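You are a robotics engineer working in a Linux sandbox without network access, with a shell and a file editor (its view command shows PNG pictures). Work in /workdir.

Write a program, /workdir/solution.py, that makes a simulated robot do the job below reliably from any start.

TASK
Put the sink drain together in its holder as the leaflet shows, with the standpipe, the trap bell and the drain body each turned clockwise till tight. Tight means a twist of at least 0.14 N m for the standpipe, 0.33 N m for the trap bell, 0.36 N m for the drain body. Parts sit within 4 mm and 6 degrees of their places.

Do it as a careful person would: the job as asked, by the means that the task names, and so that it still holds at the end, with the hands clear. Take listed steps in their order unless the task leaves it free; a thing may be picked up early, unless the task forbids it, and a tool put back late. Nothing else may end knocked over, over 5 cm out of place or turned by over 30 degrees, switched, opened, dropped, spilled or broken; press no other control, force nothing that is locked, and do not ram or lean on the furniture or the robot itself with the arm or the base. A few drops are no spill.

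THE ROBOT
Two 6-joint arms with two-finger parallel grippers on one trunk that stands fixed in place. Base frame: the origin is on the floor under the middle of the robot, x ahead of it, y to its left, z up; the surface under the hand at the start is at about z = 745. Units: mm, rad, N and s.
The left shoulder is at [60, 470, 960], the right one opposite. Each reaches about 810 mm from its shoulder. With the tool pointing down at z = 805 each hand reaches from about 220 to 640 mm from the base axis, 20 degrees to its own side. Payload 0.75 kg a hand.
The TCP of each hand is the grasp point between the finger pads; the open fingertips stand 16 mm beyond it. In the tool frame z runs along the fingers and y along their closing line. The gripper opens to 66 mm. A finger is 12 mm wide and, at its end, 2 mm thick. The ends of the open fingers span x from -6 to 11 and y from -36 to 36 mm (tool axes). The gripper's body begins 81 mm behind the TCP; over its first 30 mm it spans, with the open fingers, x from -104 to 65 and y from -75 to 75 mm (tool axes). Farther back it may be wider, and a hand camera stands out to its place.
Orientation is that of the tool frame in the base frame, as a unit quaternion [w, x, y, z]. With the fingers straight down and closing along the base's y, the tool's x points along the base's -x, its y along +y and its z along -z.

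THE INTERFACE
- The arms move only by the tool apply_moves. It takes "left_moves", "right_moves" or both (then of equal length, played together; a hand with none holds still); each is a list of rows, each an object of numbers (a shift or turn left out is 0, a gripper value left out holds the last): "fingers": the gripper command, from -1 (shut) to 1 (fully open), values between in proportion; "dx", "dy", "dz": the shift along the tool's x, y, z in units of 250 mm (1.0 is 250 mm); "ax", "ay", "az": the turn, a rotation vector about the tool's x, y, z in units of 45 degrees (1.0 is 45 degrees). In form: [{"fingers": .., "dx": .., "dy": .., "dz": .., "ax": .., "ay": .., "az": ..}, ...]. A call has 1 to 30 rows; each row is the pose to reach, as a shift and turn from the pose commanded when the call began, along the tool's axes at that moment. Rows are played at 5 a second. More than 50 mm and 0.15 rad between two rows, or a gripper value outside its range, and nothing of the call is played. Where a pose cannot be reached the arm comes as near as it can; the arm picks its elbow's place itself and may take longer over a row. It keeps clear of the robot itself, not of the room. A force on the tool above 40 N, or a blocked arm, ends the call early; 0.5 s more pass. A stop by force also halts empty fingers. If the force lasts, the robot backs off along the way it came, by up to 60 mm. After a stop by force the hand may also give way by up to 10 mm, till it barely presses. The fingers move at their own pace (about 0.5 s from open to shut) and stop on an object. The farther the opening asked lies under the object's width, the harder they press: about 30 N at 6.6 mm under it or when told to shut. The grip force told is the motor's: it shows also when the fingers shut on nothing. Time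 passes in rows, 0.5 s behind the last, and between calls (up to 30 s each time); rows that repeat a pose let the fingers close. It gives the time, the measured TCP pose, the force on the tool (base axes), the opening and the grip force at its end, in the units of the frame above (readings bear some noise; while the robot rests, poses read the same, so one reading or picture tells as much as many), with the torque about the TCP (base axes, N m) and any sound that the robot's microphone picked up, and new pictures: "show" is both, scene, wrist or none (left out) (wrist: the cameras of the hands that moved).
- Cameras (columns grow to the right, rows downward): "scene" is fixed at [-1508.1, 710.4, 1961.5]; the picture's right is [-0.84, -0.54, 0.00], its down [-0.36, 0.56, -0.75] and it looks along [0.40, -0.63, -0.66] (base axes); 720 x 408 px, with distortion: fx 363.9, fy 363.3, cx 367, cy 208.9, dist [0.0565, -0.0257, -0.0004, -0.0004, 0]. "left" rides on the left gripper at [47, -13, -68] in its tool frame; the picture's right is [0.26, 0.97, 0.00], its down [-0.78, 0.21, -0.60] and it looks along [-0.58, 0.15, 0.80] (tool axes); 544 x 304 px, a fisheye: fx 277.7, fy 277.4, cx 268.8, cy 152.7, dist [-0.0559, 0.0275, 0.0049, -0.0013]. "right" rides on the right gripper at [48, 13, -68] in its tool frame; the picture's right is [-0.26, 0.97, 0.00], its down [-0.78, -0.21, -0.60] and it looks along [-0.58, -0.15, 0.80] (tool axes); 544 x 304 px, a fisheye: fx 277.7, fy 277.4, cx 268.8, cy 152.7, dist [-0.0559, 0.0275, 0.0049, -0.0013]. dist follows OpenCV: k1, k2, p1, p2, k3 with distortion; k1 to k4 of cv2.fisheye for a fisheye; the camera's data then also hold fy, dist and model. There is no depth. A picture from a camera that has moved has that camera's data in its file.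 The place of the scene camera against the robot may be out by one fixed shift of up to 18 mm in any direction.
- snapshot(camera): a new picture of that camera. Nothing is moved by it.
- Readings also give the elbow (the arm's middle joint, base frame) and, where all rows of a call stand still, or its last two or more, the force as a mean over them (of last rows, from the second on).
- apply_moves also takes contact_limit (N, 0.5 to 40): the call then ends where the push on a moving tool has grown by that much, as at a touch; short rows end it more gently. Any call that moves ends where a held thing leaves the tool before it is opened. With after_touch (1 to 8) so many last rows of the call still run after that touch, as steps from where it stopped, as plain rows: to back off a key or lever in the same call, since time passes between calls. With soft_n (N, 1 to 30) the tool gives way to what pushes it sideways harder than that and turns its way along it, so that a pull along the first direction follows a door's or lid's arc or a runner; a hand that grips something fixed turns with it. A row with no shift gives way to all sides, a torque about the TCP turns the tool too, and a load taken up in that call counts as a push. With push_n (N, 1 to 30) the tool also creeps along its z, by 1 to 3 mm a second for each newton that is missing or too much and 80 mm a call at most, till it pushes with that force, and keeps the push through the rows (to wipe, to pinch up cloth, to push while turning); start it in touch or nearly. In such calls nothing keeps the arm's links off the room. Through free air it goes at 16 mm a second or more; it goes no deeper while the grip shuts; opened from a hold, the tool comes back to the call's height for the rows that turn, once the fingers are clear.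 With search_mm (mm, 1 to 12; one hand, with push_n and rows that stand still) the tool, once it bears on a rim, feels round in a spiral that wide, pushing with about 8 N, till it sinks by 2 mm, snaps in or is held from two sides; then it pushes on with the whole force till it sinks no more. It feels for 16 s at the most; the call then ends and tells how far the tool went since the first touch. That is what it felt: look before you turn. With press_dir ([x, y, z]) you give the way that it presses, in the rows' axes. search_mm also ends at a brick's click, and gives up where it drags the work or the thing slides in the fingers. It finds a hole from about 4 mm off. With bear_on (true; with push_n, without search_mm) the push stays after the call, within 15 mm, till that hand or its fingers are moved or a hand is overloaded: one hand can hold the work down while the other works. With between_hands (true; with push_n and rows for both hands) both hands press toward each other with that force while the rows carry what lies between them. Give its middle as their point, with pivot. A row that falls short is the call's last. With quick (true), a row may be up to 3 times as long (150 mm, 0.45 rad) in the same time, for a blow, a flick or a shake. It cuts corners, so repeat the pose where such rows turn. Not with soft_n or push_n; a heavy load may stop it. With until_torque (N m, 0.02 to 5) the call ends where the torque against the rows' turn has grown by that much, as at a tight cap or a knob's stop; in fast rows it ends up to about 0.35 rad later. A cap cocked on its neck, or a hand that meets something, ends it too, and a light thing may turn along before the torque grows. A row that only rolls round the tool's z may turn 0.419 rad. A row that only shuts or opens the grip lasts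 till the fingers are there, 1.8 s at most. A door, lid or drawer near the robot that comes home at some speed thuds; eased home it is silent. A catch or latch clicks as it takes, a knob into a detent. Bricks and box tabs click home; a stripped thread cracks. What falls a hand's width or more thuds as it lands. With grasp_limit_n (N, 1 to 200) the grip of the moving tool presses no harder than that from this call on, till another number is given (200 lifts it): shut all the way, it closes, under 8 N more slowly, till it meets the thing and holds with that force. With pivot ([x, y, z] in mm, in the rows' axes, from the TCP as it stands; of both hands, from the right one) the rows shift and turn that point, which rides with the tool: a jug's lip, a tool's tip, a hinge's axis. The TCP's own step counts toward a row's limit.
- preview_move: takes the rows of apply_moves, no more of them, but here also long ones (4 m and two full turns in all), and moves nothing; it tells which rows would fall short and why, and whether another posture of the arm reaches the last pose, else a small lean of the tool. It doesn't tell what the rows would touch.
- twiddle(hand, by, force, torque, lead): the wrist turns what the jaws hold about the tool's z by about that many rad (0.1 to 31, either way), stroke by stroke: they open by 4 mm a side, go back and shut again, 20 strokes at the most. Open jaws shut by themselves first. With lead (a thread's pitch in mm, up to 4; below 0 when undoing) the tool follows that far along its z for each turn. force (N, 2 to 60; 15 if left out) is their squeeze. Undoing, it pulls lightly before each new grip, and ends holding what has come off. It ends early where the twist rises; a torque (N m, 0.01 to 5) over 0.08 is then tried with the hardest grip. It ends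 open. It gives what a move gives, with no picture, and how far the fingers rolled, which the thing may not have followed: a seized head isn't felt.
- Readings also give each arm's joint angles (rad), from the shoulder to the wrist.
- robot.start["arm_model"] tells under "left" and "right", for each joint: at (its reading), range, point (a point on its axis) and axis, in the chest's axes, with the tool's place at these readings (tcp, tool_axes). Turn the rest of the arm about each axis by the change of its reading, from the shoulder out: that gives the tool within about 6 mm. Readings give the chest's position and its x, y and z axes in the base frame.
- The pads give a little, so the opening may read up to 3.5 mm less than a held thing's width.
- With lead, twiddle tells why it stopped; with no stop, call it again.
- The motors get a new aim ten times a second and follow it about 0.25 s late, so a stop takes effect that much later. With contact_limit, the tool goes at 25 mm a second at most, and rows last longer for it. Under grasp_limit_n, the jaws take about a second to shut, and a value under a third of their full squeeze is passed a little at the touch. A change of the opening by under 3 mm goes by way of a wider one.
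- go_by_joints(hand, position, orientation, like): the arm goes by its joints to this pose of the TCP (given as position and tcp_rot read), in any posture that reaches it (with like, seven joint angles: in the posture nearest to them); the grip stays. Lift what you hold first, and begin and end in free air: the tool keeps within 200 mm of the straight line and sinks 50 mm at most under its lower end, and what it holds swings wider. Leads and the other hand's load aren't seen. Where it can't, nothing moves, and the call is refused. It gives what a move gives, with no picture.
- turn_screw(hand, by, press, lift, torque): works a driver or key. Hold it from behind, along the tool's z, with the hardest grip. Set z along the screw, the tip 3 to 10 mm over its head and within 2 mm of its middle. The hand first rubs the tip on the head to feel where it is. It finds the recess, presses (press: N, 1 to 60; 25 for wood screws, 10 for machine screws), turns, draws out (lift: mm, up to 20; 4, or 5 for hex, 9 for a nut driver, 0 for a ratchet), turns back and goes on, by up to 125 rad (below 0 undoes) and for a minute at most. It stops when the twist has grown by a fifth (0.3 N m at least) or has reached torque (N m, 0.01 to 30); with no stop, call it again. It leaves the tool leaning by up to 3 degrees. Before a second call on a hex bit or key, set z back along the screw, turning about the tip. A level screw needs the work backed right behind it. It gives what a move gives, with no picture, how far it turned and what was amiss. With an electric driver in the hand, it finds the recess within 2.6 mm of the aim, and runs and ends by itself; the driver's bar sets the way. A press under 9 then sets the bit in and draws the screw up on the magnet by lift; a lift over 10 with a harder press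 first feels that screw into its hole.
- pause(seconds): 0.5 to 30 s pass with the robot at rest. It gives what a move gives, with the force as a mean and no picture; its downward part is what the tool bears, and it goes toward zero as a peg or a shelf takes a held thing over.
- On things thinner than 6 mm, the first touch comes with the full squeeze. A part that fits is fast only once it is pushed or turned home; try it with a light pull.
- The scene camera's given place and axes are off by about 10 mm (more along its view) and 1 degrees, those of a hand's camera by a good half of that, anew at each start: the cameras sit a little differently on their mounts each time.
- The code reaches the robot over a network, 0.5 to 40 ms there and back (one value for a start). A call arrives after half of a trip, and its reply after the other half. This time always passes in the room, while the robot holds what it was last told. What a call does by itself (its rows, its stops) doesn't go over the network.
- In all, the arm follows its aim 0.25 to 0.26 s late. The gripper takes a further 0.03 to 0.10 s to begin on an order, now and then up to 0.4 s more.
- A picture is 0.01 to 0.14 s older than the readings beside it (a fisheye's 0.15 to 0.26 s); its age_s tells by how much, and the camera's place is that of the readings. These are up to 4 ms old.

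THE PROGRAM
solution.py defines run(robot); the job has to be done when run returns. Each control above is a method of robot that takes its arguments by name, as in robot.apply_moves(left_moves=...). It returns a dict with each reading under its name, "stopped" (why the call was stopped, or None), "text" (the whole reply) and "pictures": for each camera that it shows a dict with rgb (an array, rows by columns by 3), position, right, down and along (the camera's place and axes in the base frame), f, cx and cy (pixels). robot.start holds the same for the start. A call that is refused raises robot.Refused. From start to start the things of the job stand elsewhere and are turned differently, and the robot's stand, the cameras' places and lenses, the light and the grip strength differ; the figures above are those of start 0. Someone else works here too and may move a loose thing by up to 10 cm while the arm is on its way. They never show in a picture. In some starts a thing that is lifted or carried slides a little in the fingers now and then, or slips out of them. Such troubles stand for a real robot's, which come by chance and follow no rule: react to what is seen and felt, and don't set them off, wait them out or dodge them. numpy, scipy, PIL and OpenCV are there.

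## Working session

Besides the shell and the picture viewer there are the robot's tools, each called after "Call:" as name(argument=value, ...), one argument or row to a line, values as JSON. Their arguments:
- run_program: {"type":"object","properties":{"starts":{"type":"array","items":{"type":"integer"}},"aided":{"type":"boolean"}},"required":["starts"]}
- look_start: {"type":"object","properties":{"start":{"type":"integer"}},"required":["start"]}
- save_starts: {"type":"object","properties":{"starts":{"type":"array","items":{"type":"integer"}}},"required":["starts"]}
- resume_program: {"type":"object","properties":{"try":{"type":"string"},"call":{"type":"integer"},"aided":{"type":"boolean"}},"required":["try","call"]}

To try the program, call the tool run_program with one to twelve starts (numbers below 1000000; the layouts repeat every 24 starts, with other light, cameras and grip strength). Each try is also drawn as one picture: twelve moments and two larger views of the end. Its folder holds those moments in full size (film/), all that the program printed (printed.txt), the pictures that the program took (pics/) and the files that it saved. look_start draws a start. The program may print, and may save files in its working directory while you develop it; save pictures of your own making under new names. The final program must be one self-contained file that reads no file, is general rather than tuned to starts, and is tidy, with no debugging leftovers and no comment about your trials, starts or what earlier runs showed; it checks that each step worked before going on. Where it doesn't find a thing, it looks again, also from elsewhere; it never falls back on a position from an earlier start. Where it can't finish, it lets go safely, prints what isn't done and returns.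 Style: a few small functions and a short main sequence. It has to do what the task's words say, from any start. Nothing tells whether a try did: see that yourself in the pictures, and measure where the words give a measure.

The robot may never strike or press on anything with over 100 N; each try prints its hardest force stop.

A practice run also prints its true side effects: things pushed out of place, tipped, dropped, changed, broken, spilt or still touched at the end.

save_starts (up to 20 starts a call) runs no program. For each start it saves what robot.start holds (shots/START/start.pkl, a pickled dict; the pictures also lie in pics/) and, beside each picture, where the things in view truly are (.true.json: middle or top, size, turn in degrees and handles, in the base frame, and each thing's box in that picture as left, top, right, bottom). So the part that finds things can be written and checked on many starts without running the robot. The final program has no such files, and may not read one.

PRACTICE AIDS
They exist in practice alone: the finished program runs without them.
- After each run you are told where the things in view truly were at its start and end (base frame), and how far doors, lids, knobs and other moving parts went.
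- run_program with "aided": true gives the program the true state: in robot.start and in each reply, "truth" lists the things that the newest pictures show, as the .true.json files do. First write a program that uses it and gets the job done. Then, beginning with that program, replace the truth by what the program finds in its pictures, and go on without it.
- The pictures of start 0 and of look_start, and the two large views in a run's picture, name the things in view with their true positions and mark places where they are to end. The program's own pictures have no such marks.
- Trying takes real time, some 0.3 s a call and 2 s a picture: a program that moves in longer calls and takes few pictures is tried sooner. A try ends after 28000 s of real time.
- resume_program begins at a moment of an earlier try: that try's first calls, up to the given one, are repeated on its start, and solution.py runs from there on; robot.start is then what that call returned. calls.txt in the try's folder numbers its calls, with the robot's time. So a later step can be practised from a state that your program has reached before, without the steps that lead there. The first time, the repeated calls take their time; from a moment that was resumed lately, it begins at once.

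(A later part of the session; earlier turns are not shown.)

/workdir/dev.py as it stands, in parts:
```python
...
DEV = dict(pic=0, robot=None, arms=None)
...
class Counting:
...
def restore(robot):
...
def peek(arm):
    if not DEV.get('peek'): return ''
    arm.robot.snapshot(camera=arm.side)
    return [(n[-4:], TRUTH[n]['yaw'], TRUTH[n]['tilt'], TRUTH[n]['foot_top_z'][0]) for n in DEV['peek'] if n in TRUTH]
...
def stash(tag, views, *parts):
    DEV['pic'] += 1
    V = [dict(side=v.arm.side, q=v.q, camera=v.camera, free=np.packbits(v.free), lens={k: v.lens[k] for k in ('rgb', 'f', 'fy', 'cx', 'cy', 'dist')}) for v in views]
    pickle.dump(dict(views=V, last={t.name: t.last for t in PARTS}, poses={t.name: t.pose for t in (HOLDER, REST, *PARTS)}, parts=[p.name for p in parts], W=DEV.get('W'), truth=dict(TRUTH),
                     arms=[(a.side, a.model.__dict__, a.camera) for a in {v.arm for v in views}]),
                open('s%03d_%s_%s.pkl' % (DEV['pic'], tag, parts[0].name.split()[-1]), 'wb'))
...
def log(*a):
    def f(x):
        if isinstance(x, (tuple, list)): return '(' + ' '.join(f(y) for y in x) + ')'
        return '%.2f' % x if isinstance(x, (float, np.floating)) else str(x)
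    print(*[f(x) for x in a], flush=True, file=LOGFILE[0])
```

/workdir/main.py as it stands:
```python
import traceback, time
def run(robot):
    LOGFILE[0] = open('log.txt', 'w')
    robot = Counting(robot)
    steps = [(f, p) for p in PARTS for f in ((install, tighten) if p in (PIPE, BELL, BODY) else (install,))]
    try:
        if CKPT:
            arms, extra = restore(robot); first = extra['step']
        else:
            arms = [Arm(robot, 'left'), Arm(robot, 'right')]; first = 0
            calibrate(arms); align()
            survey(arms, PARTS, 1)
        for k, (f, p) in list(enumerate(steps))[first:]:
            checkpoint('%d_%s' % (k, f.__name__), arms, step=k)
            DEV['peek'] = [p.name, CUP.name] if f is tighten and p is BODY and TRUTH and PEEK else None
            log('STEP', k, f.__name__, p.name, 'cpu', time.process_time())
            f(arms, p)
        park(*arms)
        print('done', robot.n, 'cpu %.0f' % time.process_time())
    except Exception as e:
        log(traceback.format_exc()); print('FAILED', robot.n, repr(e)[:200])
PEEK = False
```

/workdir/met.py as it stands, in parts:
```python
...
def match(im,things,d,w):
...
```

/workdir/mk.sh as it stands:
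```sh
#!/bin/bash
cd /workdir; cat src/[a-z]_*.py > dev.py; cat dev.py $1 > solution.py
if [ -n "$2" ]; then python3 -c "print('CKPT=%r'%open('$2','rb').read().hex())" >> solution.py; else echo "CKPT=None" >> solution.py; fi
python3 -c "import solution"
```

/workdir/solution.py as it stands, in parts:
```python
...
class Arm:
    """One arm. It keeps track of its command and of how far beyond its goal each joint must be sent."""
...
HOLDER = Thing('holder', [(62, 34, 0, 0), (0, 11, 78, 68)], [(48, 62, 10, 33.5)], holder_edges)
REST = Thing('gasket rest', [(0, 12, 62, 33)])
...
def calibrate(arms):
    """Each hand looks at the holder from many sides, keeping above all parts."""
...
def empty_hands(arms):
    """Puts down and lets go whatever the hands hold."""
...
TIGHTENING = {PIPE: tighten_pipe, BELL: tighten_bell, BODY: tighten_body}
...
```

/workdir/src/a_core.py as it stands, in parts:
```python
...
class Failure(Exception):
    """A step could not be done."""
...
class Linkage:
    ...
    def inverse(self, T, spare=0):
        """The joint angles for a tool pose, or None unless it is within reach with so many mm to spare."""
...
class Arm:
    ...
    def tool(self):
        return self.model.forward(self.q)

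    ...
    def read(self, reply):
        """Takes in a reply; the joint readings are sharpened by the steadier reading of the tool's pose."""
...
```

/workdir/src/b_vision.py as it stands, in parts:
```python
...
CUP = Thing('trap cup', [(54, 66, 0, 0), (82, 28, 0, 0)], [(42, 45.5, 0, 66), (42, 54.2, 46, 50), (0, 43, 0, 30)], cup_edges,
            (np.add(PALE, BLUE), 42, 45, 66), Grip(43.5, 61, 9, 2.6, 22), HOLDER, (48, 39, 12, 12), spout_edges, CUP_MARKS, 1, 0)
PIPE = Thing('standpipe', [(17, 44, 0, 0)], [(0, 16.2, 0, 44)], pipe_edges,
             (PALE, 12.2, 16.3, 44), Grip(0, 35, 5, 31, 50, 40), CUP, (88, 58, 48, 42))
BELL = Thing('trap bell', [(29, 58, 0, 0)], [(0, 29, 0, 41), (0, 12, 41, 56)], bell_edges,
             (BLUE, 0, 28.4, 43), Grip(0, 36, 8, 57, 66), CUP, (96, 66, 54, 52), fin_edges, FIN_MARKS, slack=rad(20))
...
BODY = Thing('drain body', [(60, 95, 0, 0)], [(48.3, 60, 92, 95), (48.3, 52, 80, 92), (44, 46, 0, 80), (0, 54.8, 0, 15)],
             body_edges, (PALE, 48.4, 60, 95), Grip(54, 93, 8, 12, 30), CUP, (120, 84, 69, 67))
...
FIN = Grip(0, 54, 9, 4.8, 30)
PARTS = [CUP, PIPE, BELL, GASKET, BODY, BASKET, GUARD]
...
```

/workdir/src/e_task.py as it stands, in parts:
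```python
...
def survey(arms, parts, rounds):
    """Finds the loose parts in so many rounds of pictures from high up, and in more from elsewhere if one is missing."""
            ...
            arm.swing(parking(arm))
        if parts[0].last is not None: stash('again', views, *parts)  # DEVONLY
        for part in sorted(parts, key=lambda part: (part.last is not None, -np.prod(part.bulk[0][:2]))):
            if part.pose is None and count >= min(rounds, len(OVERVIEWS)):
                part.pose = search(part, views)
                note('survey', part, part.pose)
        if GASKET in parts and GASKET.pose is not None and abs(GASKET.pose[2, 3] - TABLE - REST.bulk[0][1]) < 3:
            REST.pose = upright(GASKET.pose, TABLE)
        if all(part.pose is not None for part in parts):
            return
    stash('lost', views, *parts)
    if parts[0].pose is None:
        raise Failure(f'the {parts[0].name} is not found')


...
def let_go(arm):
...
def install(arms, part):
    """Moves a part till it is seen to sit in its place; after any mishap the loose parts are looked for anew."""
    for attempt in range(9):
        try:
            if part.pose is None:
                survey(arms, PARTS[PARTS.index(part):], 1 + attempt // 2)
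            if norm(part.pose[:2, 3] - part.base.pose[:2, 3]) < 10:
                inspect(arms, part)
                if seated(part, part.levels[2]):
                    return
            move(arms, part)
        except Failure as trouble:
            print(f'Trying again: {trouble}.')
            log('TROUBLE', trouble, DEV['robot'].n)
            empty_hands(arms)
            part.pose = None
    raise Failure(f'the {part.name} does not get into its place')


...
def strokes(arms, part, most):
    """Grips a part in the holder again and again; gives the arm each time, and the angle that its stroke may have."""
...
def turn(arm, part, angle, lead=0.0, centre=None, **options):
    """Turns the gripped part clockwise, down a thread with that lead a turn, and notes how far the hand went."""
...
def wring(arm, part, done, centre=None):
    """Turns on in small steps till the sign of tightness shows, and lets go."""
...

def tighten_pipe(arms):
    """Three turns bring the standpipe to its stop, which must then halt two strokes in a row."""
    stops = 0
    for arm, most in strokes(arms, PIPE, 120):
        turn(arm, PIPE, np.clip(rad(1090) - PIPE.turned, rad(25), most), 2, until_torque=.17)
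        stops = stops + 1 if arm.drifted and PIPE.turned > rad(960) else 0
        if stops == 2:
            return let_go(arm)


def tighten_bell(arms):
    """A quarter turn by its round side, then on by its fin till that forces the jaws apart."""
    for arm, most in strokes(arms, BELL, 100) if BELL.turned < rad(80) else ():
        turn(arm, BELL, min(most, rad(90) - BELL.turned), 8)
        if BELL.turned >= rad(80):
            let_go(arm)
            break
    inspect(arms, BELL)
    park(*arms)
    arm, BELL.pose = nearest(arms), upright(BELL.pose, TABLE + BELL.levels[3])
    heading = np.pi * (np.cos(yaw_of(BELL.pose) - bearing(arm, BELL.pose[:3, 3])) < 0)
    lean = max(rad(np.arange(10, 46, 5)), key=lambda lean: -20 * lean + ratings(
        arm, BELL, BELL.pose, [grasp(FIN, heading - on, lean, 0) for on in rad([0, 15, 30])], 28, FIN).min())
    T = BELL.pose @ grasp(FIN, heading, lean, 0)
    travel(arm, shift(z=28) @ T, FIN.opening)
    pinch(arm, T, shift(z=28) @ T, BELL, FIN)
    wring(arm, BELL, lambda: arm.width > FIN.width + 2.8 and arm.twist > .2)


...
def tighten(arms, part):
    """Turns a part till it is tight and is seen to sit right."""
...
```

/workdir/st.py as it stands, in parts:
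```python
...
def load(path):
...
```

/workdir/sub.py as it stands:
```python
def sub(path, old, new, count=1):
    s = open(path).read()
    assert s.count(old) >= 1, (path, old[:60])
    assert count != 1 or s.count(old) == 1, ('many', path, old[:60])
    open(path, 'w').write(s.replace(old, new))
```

```bash
cd /workdir && cat > /tmp/p6.py <<'E'
from sub import sub
T='src/e_task.py'
sub(T,"""        if all(part.pose is not None for part in parts):
            return
    stash('lost', views, *parts)
    if parts[0].pose is None:
        raise Failure(f'the {parts[0].name} is not found')
""","""        if all(part.pose is not None for part in parts):
            return
    stash('lost', views, *parts)
""")
sub(T,"""                survey(arms, PARTS[PARTS.index(part):], 1 + attempt // 2)
""","""                survey(arms, PARTS[PARTS.index(part):], 1 + attempt // 2)
            if part.pose is None:
                break
""")
sub(T,"""    raise Failure(f'the {part.name} does not get into its place')""","""    raise Failure(f'the {part.name} is not found, or does not get into its place')""")
E
python3 /tmp/p6.py; ./mk.sh main.py; cat > tq.py <<'E'
import sys,glob,re,numpy as np
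for step,name in ((2,'pipe'),(4,'bell'),(7,'body')):
  print('==',name)
  for d in sorted(glob.glob(f'runs/{sys.argv[1]}_start*')):
    t=open(d+'/log.txt').read()
    if f'STEP {step} ' not in t: continue
    t=t.split(f'STEP {step} ')[1].split('STEP')[0]; o=[]; tot=0
    for l in t.split('\n'):
        if l.startswith('  shut'): w=l.split(); o.append(f'| F{float(w[2]):.0f} w{w[1][:-1]} M{w[-1]}:')
        if l.startswith('  turn'):
            a=re.findall(r'\[(.*?)\]',l)[0].split(); w=l.split(']')[2].split(); tot+=float(a[1]); o.append(f'{tot:.0f}{"!" if w[0]=="True" else ""}' +(f'({w[1][:-1]},{w[2]})' if name!='pipe' else f'({w[2]})'))
    s=' '.join(o); print(d[-2:], s[-170:] if name!='body' else s[s.rfind('|'):][:24]+' .. '+s[-130:])
E
python3 tq.py 035
```

```text
== pipe
48 M-0.02: 718(-0.01) | F33 w30.7 M0.01: 838(0.00) | F32 w31.5 M-0.02: 958(0.01) | F33 w31.9 M0.02: 1077(0.28) | F33 w30.9 M0.00: 1083!(0.06) | F33 w30.5 M0.02: 1083!(-0.01)
49 0.02: 879(0.17) | F28 w31.7 M0.05: 989(0.06) | F28 w31.3 M-0.02: 1083!(-0.13) | F28 w32.0 M0.06: 1107(0.32) | F28 w31.8 M0.06: 1124!(0.11) | F28 w31.8 M-0.01: 1133!(0.07)
50 0.02: 717(0.07) | F22 w30.8 M0.00: 836(0.03) | F22 w31.8 M-0.03: 955(0.03) | F22 w32.0 M-0.02: 1074(0.10) | F22 w31.2 M-0.08: 1076!(-0.03) | F22 w30.7 M0.06: 1090!(-0.00)
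51 0.03: 809(0.01) | F33 w31.5 M-0.00: 898(0.02) | F33 w30.7 M-0.04: 988(0.15) | F33 w31.6 M-0.03: 1077(0.03) | F33 w30.3 M-0.03: 1079!(0.02) | F34 w30.4 M-0.04: 1084!(0.06)
52  M0.05: 718(0.03) | F33 w31.6 M-0.04: 838(0.08) | F32 w30.4 M0.00: 958(0.02) | F33 w31.6 M0.00: 1077(0.15) | F33 w31.7 M0.03: 1078!(-0.05) | F33 w31.8 M0.01: 1080!(-0.06)
53 M-0.03: 720(0.05) | F33 w31.3 M0.01: 839(0.10) | F32 w32.0 M-0.03: 959(0.11) | F33 w31.0 M0.01: 1078(0.30) | F33 w31.1 M-0.03: 1080!(0.00) | F33 w31.1 M0.00: 1083!(-0.04)
54 .00: 600(0.00) | F21 w31.9 M-0.03: 720(0.10) | F21 w30.8 M-0.00: 840(0.10) | F21 w31.8 M-0.02: 960(0.09) | F21 w32.0 M-0.05: 1078!(-0.01) | F22 w30.8 M-0.06: 1081!(-0.04)
55 .03: 767(0.04) | F33 w30.7 M0.00: 876(0.01) | F33 w30.5 M-0.04: 985(0.06) | F33 w30.9 M-0.00: 1090(0.20) | F33 w30.5 M-0.03: 1091!(-0.01) | F33 w30.7 M-0.05: 1093!(-0.06)
56 M0.01: 718(0.06) | F24 w30.9 M0.01: 837(0.09) | F24 w31.8 M-0.03: 957(0.09) | F24 w31.6 M-0.01: 1076(0.24) | F24 w31.1 M-0.01: 1078!(0.01) | F24 w30.9 M-0.03: 1079!(0.02)
57  M0.05: 718(0.15) | F30 w31.7 M0.00: 837(0.07) | F29 w31.1 M-0.03: 957(0.09) | F30 w31.4 M-0.03: 1076(0.19) | F30 w31.7 M0.01: 1077!(0.01) | F30 w32.0 M0.05: 1079!(-0.06)
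58 .3 M0.03: 718(0.16) | F23 w31.6 M0.02: 838(0.05) | F23 w32.1 M0.01: 957(0.12) | F23 w30.7 M0.06: 1077(0.23) | F23 w31.6 M0.02: 1086!(-0.04) | F23 w31.7 M0.03: 1103!(0.06)
59 -0.06: 719(0.10) | F26 w31.8 M-0.01: 838(0.06) | F26 w31.6 M0.02: 958(0.03) | F26 w31.0 M-0.00: 1077(0.18) | F26 w32.1 M-0.00: 1093!(0.01) | F26 w32.1 M0.02: 1096!(-0.06)
== bell
48 | F33 w56.5 M0.01: 89(56.5,0.34) | F33 w5.0 M0.20: 92(5.0,0.34) 95(5.5,0.53) 99(6.7,0.56) 103(7.3,0.65) 107(8.4,0.66)
49 | F28 w57.1 M-0.00: 89(57.1,0.30) | F28 w5.2 M0.04: 92(5.3,0.28) 95(5.8,0.36) 99(6.6,0.51) 103(7.5,0.43) 107(8.9,0.48)
50 | F22 w56.4 M-0.00: 88(55.5,0.22) | F22 w4.9 M-0.03: 91(5.0,0.23) 95(5.6,0.36) 99(6.2,0.39) 103(6.2,0.35) 107(7.0,0.37) 111(8.2,0.43)
51 | F34 w56.0 M-0.02: 90(56.0,0.16) | F33 w5.0 M0.09: 93(5.0,0.28) 97(5.8,0.50) 100(6.8,0.53) 104(7.9,0.61)
52 | F33 w55.9 M-0.01: 89(56.1,0.36) | F33 w4.7 M-0.03: 91(4.8,0.25) 95(4.8,0.37) 99(5.4,0.47) 102(6.6,0.54) 106(7.5,0.65) 110(8.8,0.61)
53 | F33 w55.6 M-0.01: 88(55.6,0.40) | F33 w5.0 M0.10: 91(5.0,0.34) 94(5.0,0.45) 98(5.9,0.58) 102(6.9,0.64) 106(8.2,0.64)
54 | F21 w54.9 M0.02: 89(54.9,0.37) | F22 w5.2 M0.02: 92(5.6,0.32) 96(6.2,0.33) 100(7.2,0.39) 104(7.7,0.37)
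55 | F33 w55.7 M0.00: 89(55.7,0.32) | F33 w5.1 M0.16: 92(5.2,0.43) 95(6.2,0.52) 99(7.0,0.51) 103(7.6,0.58) 107(9.0,0.68)
56 | F24 w56.6 M0.01: 88(56.6,0.42) | F24 w5.3 M0.10: 91(5.3,0.32) 96(6.0,0.32) 99(6.6,0.37) 103(7.7,0.46)
57 | F30 w55.9 M-0.05: 89(55.7,0.20) | F30 w4.7 M-0.04: 92(4.7,0.11) 95(4.8,0.34) 99(5.2,0.38) 103(6.2,0.50) 106(7.0,0.54) 110(7.9,0.58)
58 | F22 w56.5 M-0.01: 90(56.0,0.19) | F23 w5.2 M0.01: 93(5.2,0.30) 97(5.6,0.35) 100(6.6,0.36) 104(7.6,0.34) 108(8.6,0.49)
59 | F26 w56.6 M0.03: 89(55.5,0.18) | F26 w4.7 M0.01: 92(4.8,0.28) 96(5.3,0.34) 99(5.4,0.33) 103(5.8,0.39) 107(7.0,0.43) 111(8.3,0.50)
== body
48 | F33 w11.4 M0.00: 168(1 .. 11.1,0.10) 177(11.1,0.15) 180(11.1,0.12) 183(11.1,0.17) 186(11.1,0.16) 188(11.1,0.31) 191(11.8,0.45) 195(12.2,0.54) 199(12.9,0.61)
49 | F28 w12.7 M0.01: 173(1 .. 13.1,0.23) 187(14.1,0.17) 190(14.6,0.21) 193(14.7,0.22) 196(15.1,0.28) 198(16.0,0.32) 202(16.8,0.43) 206(17.8,0.53) 210(18.9,0.61)
50 | F22 w11.2 M0.07: 168(1 .. 11.2,0.10) 183(11.6,0.22) 185(11.7,0.30) 188(12.2,0.37) 192(12.7,0.35) 196(13.8,0.39) 200(15.1,0.41) 203(16.2,0.59) 208(17.6,0.38)
51 | F33 w11.4 M-0.03: 168( .. -0.10) 186(11.3,-0.12) 189(11.3,-0.14) 192(11.3,-0.10) 195(11.3,-0.08) 197(11.4,0.21) 200(11.1,0.32) 203(11.9,0.54) 207(13.4,0.63)
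52 | F33 w12.6 M-0.02: 168( .. 12.6,0.05) 188(12.6,0.13) 191(12.6,0.26) 194(12.7,0.39) 197(13.2,0.44) 201(13.8,0.44) 206(14.1,0.37) 209(14.9,0.53) 212(15.7,0.64)
53 | F33 w12.4 M-0.00: 168( .. 12.4,0.20) 183(12.4,0.11) 185(12.4,0.24) 188(12.4,0.38) 191(12.7,0.51) 195(13.7,0.54) 199(14.4,0.49) 203(15.1,0.52) 207(15.9,0.65)
54 | F20 w11.6 M-0.12: 168( .. 11.6,0.03) 191(11.6,0.15) 193(11.7,0.26) 196(11.8,0.33) 200(12.6,0.40) 203(13.3,0.49) 207(14.3,0.45) 211(15.3,0.57) 214(16.1,0.71)
55 | F33 w12.7 M-0.03: 183( .. .7 M-0.03: 183(12.7,0.08) 186(12.7,0.14) 188(12.6,0.13) 191(12.7,0.26) 194(12.7,0.21) 197(12.8,0.26) 200(12.9,0.37) 203(13.5,0.67)
56 | F24 w13.0 M-0.03: 168( .. 13.0,0.11) 191(13.0,0.28) 194(13.5,0.25) 197(13.7,0.35) 200(14.0,0.39) 204(14.6,0.49) 208(16.1,0.47) 212(17.0,0.59) 216(18.2,0.65)
57 | F30 w12.3 M-0.09: 168( .. 2.2,-0.09) 186(12.2,0.00) 188(12.2,0.11) 191(12.3,0.21) 194(12.3,0.33) 197(13.2,0.50) 201(14.2,0.56) 205(15.0,0.59) 208(16.3,0.66)
58 | F24 w12.7 M0.08: 168(1 .. 12.8,0.20) 185(13.2,0.14) 189(13.4,0.09) 192(14.0,0.27) 194(14.7,0.34) 198(15.1,0.49) 202(16.1,0.46) 206(17.6,0.51) 209(18.7,0.63)
59 | F26 w12.4 M-0.02: 182( .. .4 M-0.02: 182(12.4,0.09) 185(12.4,0.06) 188(12.5,0.19) 191(12.5,0.30) 194(12.7,0.34) 197(13.0,0.60) 201(13.9,0.60) 204(14.9,0.61)
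```

```bash
cd /workdir && cat > tr.py <<'E'
import sys,glob,pickle,numpy as np
for name,full,nominal in (('standpipe','standpipe',0),('bell','trap bell',90),('body','drain body',180)):
  o=[]
  for d in sorted(glob.glob(f'runs/{sys.argv[1]}_start*')):
    T=[pickle.load(open(f,'rb'))['truth'] for f in sorted(glob.glob(f'{d}/s*_inspect_{name}.pkl'))]
    if not T or not T[0]: continue
    y=[t[full]['yaw']-t['trap cup']['yaw'] for t in T]
    o.append('%s:%s'%(d.split('start')[1],','.join('%.0f'%((y[0]-v-nominal+180)%360-180) for v in y[1:])))
  print(name,' '.join(o))
E
python3 tr.py 035; python3 -c "
import pickle;d=pickle.load(open('/workdir/runs/035_start48/s058_inspect_body.pkl','rb'));print(d['truth']['drain body'])"
```

```text
standpipe 48:0 49:-1 50:-1 51:-2 52:-10 53:-2 54:-1 55:-6 56:-7 57:-11 58:0 59:0
bell 48:-4,0 49:-3,0 50:-7,0 51:-2,-1 52:-4,-1 53:-3,1 54:-1,1 55:-2,0 56:-3,0 57:-3,0 58:-3,0 59:-8,0
body 48:5 49:7 50:6 51:8 52:6 53:5 54:6 55:5 56:6 57:7 58:6 59:5
{'name': 'drain body', 'centre': [441.0, -10.0, 859.0], 'size': [120.0, 120.0, 95.0], 'yaw': -162.0, 'tilt': 0, 'foot_top_z': [812.0, 907.0]}
```

```bash
cd /workdir
cat > /tmp/p7.py <<'E'
from sub import sub
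T='src/e_task.py'
sub(T,"rad([0, 15, 30])","rad([0, 20, 40])")
sub(T,"wring(arm, BELL, lambda: arm.width > FIN.width + 2.8 and arm.twist > .2)","wring(arm, BELL, lambda: arm.width > FIN.width + (3 if arm.twist > .55 else 9) and arm.twist > .3)")
E
python3 /tmp/p7.py
cat > t_pipe.py <<'E'
import traceback
def run(robot):
    robot = Counting(robot)
    arms, extra = restore(robot)
    DEV['peek'] = [PIPE.name, CUP.name]
    for arm, most in strokes(arms, PIPE, 120):
        print('before', peek(arm))
        for k in range(6): turn(arm, PIPE, rad(4))
        let_go(arm); print('after', peek(arm)); break
    install(arms, BELL)
    DEV['peek'] = [BELL.name, CUP.name]
    tighten(arms, BELL)
E
ls runs/035_start52/ck_3* runs/035_start54/ck_3*; ./mk.sh t_pipe.py runs/035_start52/ck_3_*.pkl
```

```text
runs/035_start52/ck_3_install_248.pkl
runs/035_start54/ck_3_install_233.pkl
```

Call:
resume_program(
  try="035_start52",
  call=248,
  aided=true,
)

```text
start 52: the program ran to its end; ended at 913 s after 115 calls; force stops 0; side effects: none; picture: runs/036_start52/film.png
truly, at the start (base frame, mm): trap cup middle [518.0, 217.0, 778.0], turned -104.0 degrees; gasket middle [323.0, -247.0, 759.0], turned -105.0 degrees; strainer basket middle [513.0, -331.0, 763.0], turned -71.0 degrees; splash guard middle [301.0, 54.0, 758.0], turned -63.0 degrees; standpipe middle [401.0, 127.0, 767.0], turned -179.0 degrees; trap bell middle [302.0, 177.0, 774.0], turned -146.0 degrees; drain body middle [545.0, -182.0, 792.0], turned -78.0 degrees; gasket rest middle [323.0, -247.0, 751.0], turned -105.0 degrees; valve plate middle [361.0, -515.0, 750.0], turned -90.0 degrees; leaflet middle [756.0, -87.0, 878.0], turned -88.0 degrees; dark post middle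 [525.0, -555.0, 824.0], turned -90.0 degrees
truly, at the end (base frame, mm): trap cup middle [440.0, -24.0, 790.0], turned -91.0 degrees; gasket middle [323.0, -247.0, 759.0], turned -105.0 degrees; strainer basket middle [513.0, -331.0, 763.0], turned -71.0 degrees; splash guard middle [301.0, 54.0, 758.0], turned -63.0 degrees; trap bell middle [440.0, -10.0, 826.0], turned 77.0 degrees; drain body middle [545.0, -182.0, 792.0], turned -78.0 degrees; valve plate middle [361.0, -515.0, 750.0], turned -90.0 degrees; dark post middle [525.0, -555.0, 824.0], turned -90.0 degrees; gasket rest middle [323.0, -247.0, 751.0], turned -105.0 degrees; dark post middle [525.0, -615.0, 824.0], turned -90.0 degrees; pale post middle [585.0, -555.0, 827.0], turned -90.0 degrees; leaflet middle [756.0, -87.0, 878.0], turned -88.0 degrees; wide ring plate middle [349.0, -665.0, 750.0], turned 90.0 degrees; pale post middle [585.0, -615.0, 827.0], turned -90.0 degrees; dark post middle [525.0, -675.0, 824.0], turned -90.0 degrees; post holder middle [555.0, -615.0, 762.0], turned -90.0 degrees
 held trap bell [-1.22  3.07 93.59] tilt 0.40 (0.91 99) 56.60 [-0.61  1.57  0.58  0.1  -0.04  0.04] ERR [-0.2  0.1  0.6] yaw 1.9 truetilt 1 #293
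  anchor right 0.90 116 [ 0.03 -0.23 -0.2   0.06 -0.    0.01]
  held trap bell [-0.09 -1.12 68.14] tilt 0.48 (0.87 93) 56.60 [-0.05  0.1  -0.09  0.33  0.2  -0.  ] ERR [-0.1  0.9  0.1] yaw 1.6 truetilt 0 #297
  mouth [ 0.    0.05 -0.71  0.09  0.07  0.08]
  pressed [ 0.66 -0.03  0.09] (1.00 -0.80 8.80)
  anchor left 0.90 70 [-0.18  0.1  -0.35 -0.01  0.01  0.01]
  anchor right 0.78 74 [ 0.03 -0.25 -0.19  0.01 -0.01 -0.01]
  base trap cup [-0.39 -1.16 11.49] tilt 0.63 (0.92 257) ERR [-0.4 -0.2 -0.5] yaw -0.7 truetilt 0 #311
  inspect trap bell [-0.22 -0.83 54.4 ] tilt 0.14 (0.94 173) ERR [-0.2  0.2  0.4] yaw 0.2 truetilt 0 #311
  seated? trap bell [0.16 0.34 0.4 ] 0.14 False
SWEEP trap bell right [170.    49.88 100.  ]
  at [ 0.45 -0.36  0.52  0.13  0.18 -0.06]
  shut 56.20 33.00 [ 0.06 -0.37  0.58  0.24 -0.03 -0.04] 0.00
  turn [90.   88.34] [ 0.64  1.4  -1.89] False 56.20 0.37 ((bell 81.00 0 797.00) ( cup -92.00 0 757.00))
  anchor right 0.81 76 [ 0.11 -0.2  -0.37  0.02  0.02 -0.02]
  anchor left 0.92 71 [-0.18  0.09 -0.16 -0.01 -0.    0.04]
  base trap cup [-0.06 -0.1  11.63] tilt 1.06 (0.87 258) ERR [-1.5 -0.1 -0.4] yaw 1.3 truetilt 0 #334
  inspect trap bell [ 0.63 -0.05 52.51] tilt 0.35 (0.96 173) ERR [-0.4 -0.   0.5] yaw -0.1 truetilt 0 #334
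  at [ 0.38 -0.89 -0.62  0.19  0.08  0.07]
  shut 4.50 32.80 [ 0.02  0.02  0.15  0.12 -0.04  0.07] 0.03
  turn [4.  2.4] [ 0.21 -0.18  0.  ] False 4.70 0.34 ((bell 80.00 0 797.00) ( cup -92.00 0 757.00))
  turn [4.   4.04] [ 0.18  0.08 -0.08] False 4.80 0.34 ((bell 77.00 0 797.00) ( cup -92.00 0 757.00))
  turn [4.   3.25] [-0.22 -0.31  0.1 ] False 5.30 0.55 ((bell 76.00 0 797.00) ( cup -92.00 0 757.00))
  turn [4.  3.7] [ 0.17  0.31 -0.04] False 6.50 0.57 ((bell 76.00 0 797.00) ( cup -92.00 0 757.00))
  turn [4.   3.96] [-0.12 -0.01  0.1 ] False 7.50 0.62 ((bell 76.00 0 797.00) ( cup -92.00 0 757.00))
  turn [4.   3.84] [-0.75 -0.05  0.47] False 8.50 0.65 ((bell 77.00 1 797.00) ( cup -92.00 1 756.00))
  anchor right 0.82 74 [-0.51 -0.22 -0.18  0.02 -0.01  0.01]
  anchor left 0.97 73 [-0.37  0.02 -0.21  0.   -0.    0.03]
  base trap cup [-0.35 -0.36 11.46] tilt 0.73 (0.92 264) ERR [-0.6 -0.4 -0.5] yaw 0.3 truetilt 0 #363
  inspect trap bell [ 0.04 -0.23 52.2 ] tilt 0.19 (0.82 173) ERR [ 0.  -0.2  0.2] yaw -5.3 truetilt 0 #363
  seated? trap bell [0.39 0.13 0.2 ] 0.19 False
```

```bash
cd /workdir && head -14 runs/036_start52/printed.txt | cut -c1-170
```

```text
SWEEP standpipe right [165.    59.87 120.  ]
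  at [ 0.79  0.44 -0.31 -0.18  0.1   0.17]
  shut 31.80 33.00 [ 0.5   0.09 -0.45 -0.08  0.05  0.12] -0.05
before [('pipe', -119.0, 0, 787.0), (' cup', -91.0, 0, 757.0)]
  turn [4.  3.5] [0.39 0.23 0.33] False 31.80 0.16 ((pipe -123.00 0 787.00) ( cup -92.00 0 757.00))
  turn [4.   3.84] [ 0.09  0.12 -0.13] False 31.80 0.17 ((pipe -126.00 0 787.00) ( cup -92.00 0 757.00))
  turn [4.   4.22] [0.02 0.18 0.09] False 31.50 0.20 ((pipe -130.00 0 787.00) ( cup -92.00 0 757.00))
  turn [4.   3.51] [-0.08  0.24 -0.02] False 31.40 0.22 ((pipe -130.00 0 787.00) ( cup -92.00 0 757.00))
  turn [4.   4.83] [-0.05 -0.43 -0.13] False 30.90 0.10 ((pipe -130.00 0 787.00) ( cup -92.00 0 757.00))
  turn [4.   3.09] [ 0.09  0.66 -0.04] False 30.90 0.34 ((pipe -130.00 0 787.00) ( cup -92.00 0 757.00))
after [('pipe', -130.0, 0, 787.0), (' cup', -92.0, 0, 757.0)]
PLAN trap bell left True 70.62 [441.47 -13.71 799.  ] [155.   -43.87]
  near trap bell [-137.44  187.16   -1.09] tilt 0.06 (0.92 87) 0.90 88 ERR [-1.4 -1.2 -1.1] yaw 4.3 truetilt 0 #277
  near trap bell [-137.53  187.5    -0.82] tilt 0.06 (0.86 156) 0.84 68 ERR [-1.4 -0.9 -0.8] yaw 2.1 truetilt 0 #281
```

```bash
cd /workdir
cat > /tmp/p8.py <<'E'
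from sub import sub
T='src/e_task.py'
s=open(T).read()
a=s.index('def tighten_pipe('); b=s.index('def tighten_bell(')
s=s[:a]+'''def tighten_pipe(arms):
    """Three turns bring the standpipe to its seat; short strokes follow till it has held against two in a row."""
    firm = 0
    for arm, most in strokes(arms, PIPE, 120):
        left, idle, twists = rad(1075) - PIPE.turned, arm.twist, [0]
        if left > rad(10):
            turn(arm, PIPE, min(left, most), 2, until_torque=.17)
        for _ in range(5 if left <= rad(10) or arm.drifted else 0):
            turn(arm, PIPE, rad(4))
            twists.append(arm.twist - idle)
        firm = firm + 1 if max(twists) > .16 else 0
        if firm > 1 and PIPE.turned > rad(1105):
            return let_go(arm)


'''+s[b:]
open(T,'w').write(s)
E
python3 /tmp/p8.py
cat > t_body.py <<'E'
import traceback
def run(robot):
    robot = Counting(robot)
    arms, extra = restore(robot)
    DEV['peek'] = [BODY.name, CUP.name]
    for n,(arm, most) in enumerate(strokes(arms, BODY, 130)):
        print('before', peek(arm))
        if n == 2: break
        for k in range(3): turn(arm, BODY, rad(3))
        for k in range(5+3*n): turn(arm, BODY, rad(4), centre=arm.tool[:3, 3])
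    let_go(arm); print('after', peek(arm))
E
ls runs/035_start48/ck_8* ; ./mk.sh t_body.py runs/035_start48/ck_8_*.pkl
```

```text
runs/035_start48/ck_8_install_452.pkl
```

Call:
resume_program(
  try="035_start48",
  call=452,
  aided=true,
)

```text
start 48: the program ran to its end; ended at 1267 s after 64 calls; force stops 0; side effects: none; picture: runs/037_start48/film.png
truly, at the start (base frame, mm): trap cup middle [439.0, 241.0, 778.0], turned -63.0 degrees; gasket middle [332.0, -247.0, 759.0], turned -71.0 degrees; strainer basket middle [485.0, -254.0, 763.0], turned -119.0 degrees; splash guard middle [289.0, -50.0, 758.0], turned 99.0 degrees; standpipe middle [438.0, -141.0, 767.0], turned 175.0 degrees; trap bell middle [295.0, 65.0, 774.0], turned -94.0 degrees; drain body middle [647.0, -311.0, 792.0], turned -16.0 degrees; gasket rest middle [332.0, -247.0, 751.0], turned -71.0 degrees; dark post middle [525.0, -555.0, 824.0], turned -90.0 degrees; valve plate middle [361.0, -515.0, 750.0], turned -90.0 degrees; pale post middle [585.0, -555.0, 827.0], turned -90.0 degrees; leaflet middle [716.0, 66.0, 878.0], turned -85.0 degrees; dark post middle [525.0, -615.0, 824.0], turned -90.0 degrees; pale post middle [585.0, -615.0, 827.0], turned -90.0 degrees
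truly, at the end (base frame, mm): trap cup middle [440.0, -24.0, 790.0], turned -92.0 degrees; gasket middle [440.0, -10.0, 809.0], turned -33.0 degrees; strainer basket middle [485.0, -254.0, 763.0], turned -119.0 degrees; splash guard middle [289.0, -50.0, 758.0], turned 99.0 degrees; trap bell middle [441.0, -10.0, 826.0], turned -141.0 degrees; drain body middle [441.0, -10.0, 859.0], turned -165.0 degrees; gasket rest middle [331.0, -247.0, 751.0], turned -70.0 degrees; leaflet middle [716.0, 66.0, 878.0], turned -85.0 degrees
t 12.50 33.10 [-0.46 -0.38 -1.4   0.    0.03 -0.58] -0.05
before [('body', -161.0, 0, 812.0), (' cup', -91.0, 0, 757.0)]
  turn [3.   1.96] [1.95 0.37 0.32] False 12.50 0.42 ((body -162.00 0 812.00) ( cup -92.00 0 757.00))
  turn [3.   2.82] [ 1.4  -1.05  0.54] False 13.10 0.57 ((body -162.00 0 812.00) ( cup -92.00 0 757.00))
  turn [3.   2.97] [ 1.56 -1.55 -0.13] False 13.00 0.50 ((body -163.00 0 812.00) ( cup -92.00 0 757.00))
  turn [4.  4.1] [-0.29  1.05  0.32] False 13.90 0.49 ((body -163.00 0 812.00) ( cup -92.00 0 757.00))
  turn [4.   3.81] [-0.16  0.52  0.04] False 14.10 0.49 ((body -163.00 0 812.00) ( cup -92.00 0 757.00))
  turn [4.   3.75] [-0.32  0.62  0.15] False 15.20 0.63 ((body -163.00 0 812.00) ( cup -92.00 0 757.00))
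  turn [4.   3.38] [-1.14  0.86 -0.15] False 16.10 0.63 ((body -164.00 1 812.00) ( cup -92.00 1 757.00))
  turn [4.  3.6] [-0.51  0.63  0.02] False 16.70 0.75 ((body -164.00 1 812.00) ( cup -92.00 1 757.00))
  at [-0.27 -0.13  0.08 -0.06 -0.02 -0.34]
  shut 12.20 32.90 [-0.42 -0.14  0.07 -0.06 -0.02 -0.34] 0.01
before [('body', -163.0, 0, 812.0), (' cup', -91.0, 0, 757.0)]
  turn [3.   1.63] [2.23 0.8  0.7 ] False 12.20 0.43 ((body -164.00 0 812.00) ( cup -92.00 0 757.00))
  turn [3.   2.65] [ 1.61 -1.79 -0.03] False 12.60 0.61 ((body -164.00 0 812.00) ( cup -92.00 0 757.00))
  turn [3.   3.32] [ 2.17 -1.31  0.4 ] False 13.40 0.56 ((body -164.00 0 812.00) ( cup -92.00 0 757.00))
  turn [4. 4.] [-0.19  0.85  0.38] False 14.00 0.51 ((body -164.00 0 812.00) ( cup -92.00 0 757.00))
  turn [4.   3.62] [-0.42  0.59  0.05] False 14.40 0.56 ((body -164.00 0 812.00) ( cup -92.00 0 757.00))
  turn [4.   3.69] [-0.13  0.39  0.04] False 15.40 0.64 ((body -164.00 0 812.00) ( cup -92.00 0 757.00))
  turn [4.   3.56] [-0.38  0.77 -0.03] False 15.80 0.61 ((body -164.00 0 812.00) ( cup -92.00 0 757.00))
  turn [4.   3.75] [-0.57  1.03  0.2 ] False 17.00 0.77 ((body -165.00 1 812.00) ( cup -92.00 1 757.00))
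  turn [4.   3.74] [-0.6   0.22 -0.11] False 18.10 0.82 ((body -165.00 0 812.00) ( cup -92.00 0 757.00))
  turn [4.   3.44] [-0.45  0.59 -0.24] False 19.20 0.96 ((body -165.00 0 812.00) ( cup -92.00 0 757.00))
  turn [4.   3.65] [-0.09  0.74  0.16] False 20.70 1.05 ((body -165.00 0 812.00) ( cup -92.00 0 757.00))
  at [ 0.29 -0.15 -0.05  0.05  0.04  0.35]
  shut 11.70 33.00 [ 0.33 -0.17  0.02  0.05  0.02  0.08] 0.10
before [('body', -165.0, 0, 812.0), (' cup', -92.0, 0, 757.0)]
after [('body', -165.0, 0, 812.0), (' cup', -92.0, 0, 757.0)]
```

```bash
cd /workdir
cat > final.py <<'E'


# ---------------------------------------------------------------- the job

def run(robot):
    arms, to_do = [Arm(robot, 'left'), Arm(robot, 'right')], list(PARTS)
    for thing in HOLDER, REST, *PARTS:
        thing.pose = thing.last = None
    try:
        calibrate(arms)
        for part in PARTS:
            install(arms, part)
            if part in TIGHTENING:
                tighten(arms, part)
            to_do.remove(part)
        print('The drain is put together.')
    except (Failure, robot.Refused) as trouble:
        print(f'Not done: {", ".join(part.name for part in to_do)}. Reason: {trouble}.')
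    with suppress(robot.Refused):
        empty_hands(arms)
E
cat > build.py <<'E'
import re,glob
s=''.join(open(f).read() for f in sorted(glob.glob('src/[a-x]_*.py')))+open('final.py').read()
s=s.replace(', peek(arm))',')')
out=[l for l in s.split('\n') if not re.match(r'\s*(log|note|show|stash)\(',l) and 'DEVONLY' not in l]
open('solution.py','w').write('\n'.join(out))
import solution
print(len(out),'lines; longest',max(map(len,out)))
E
python3 build.py; python3 -m pyflakes solution.py 2>&1 | head; grep -n -E "DEV|log\(|deg\(|peek" solution.py; ./mk.sh main.py; rm -rf src_038; cp -r src src_038
```

```text
1322 lines; longest 129
python3.13: No module named pyflakes
522:        high, low = (np.log(sample(self.image, self.project(apply(T, pairs))) + 8) @ tint).T
608:        slope = np.array(np.gradient(cv2.GaussianBlur(sample(np.log(view.image + 12) @ tint, pixels), (0, 0), .6)))
671:            a, b = (np.median(np.log(sample(view.image, view.project(points)) + 12) @ tint) for points in (on, around))
```

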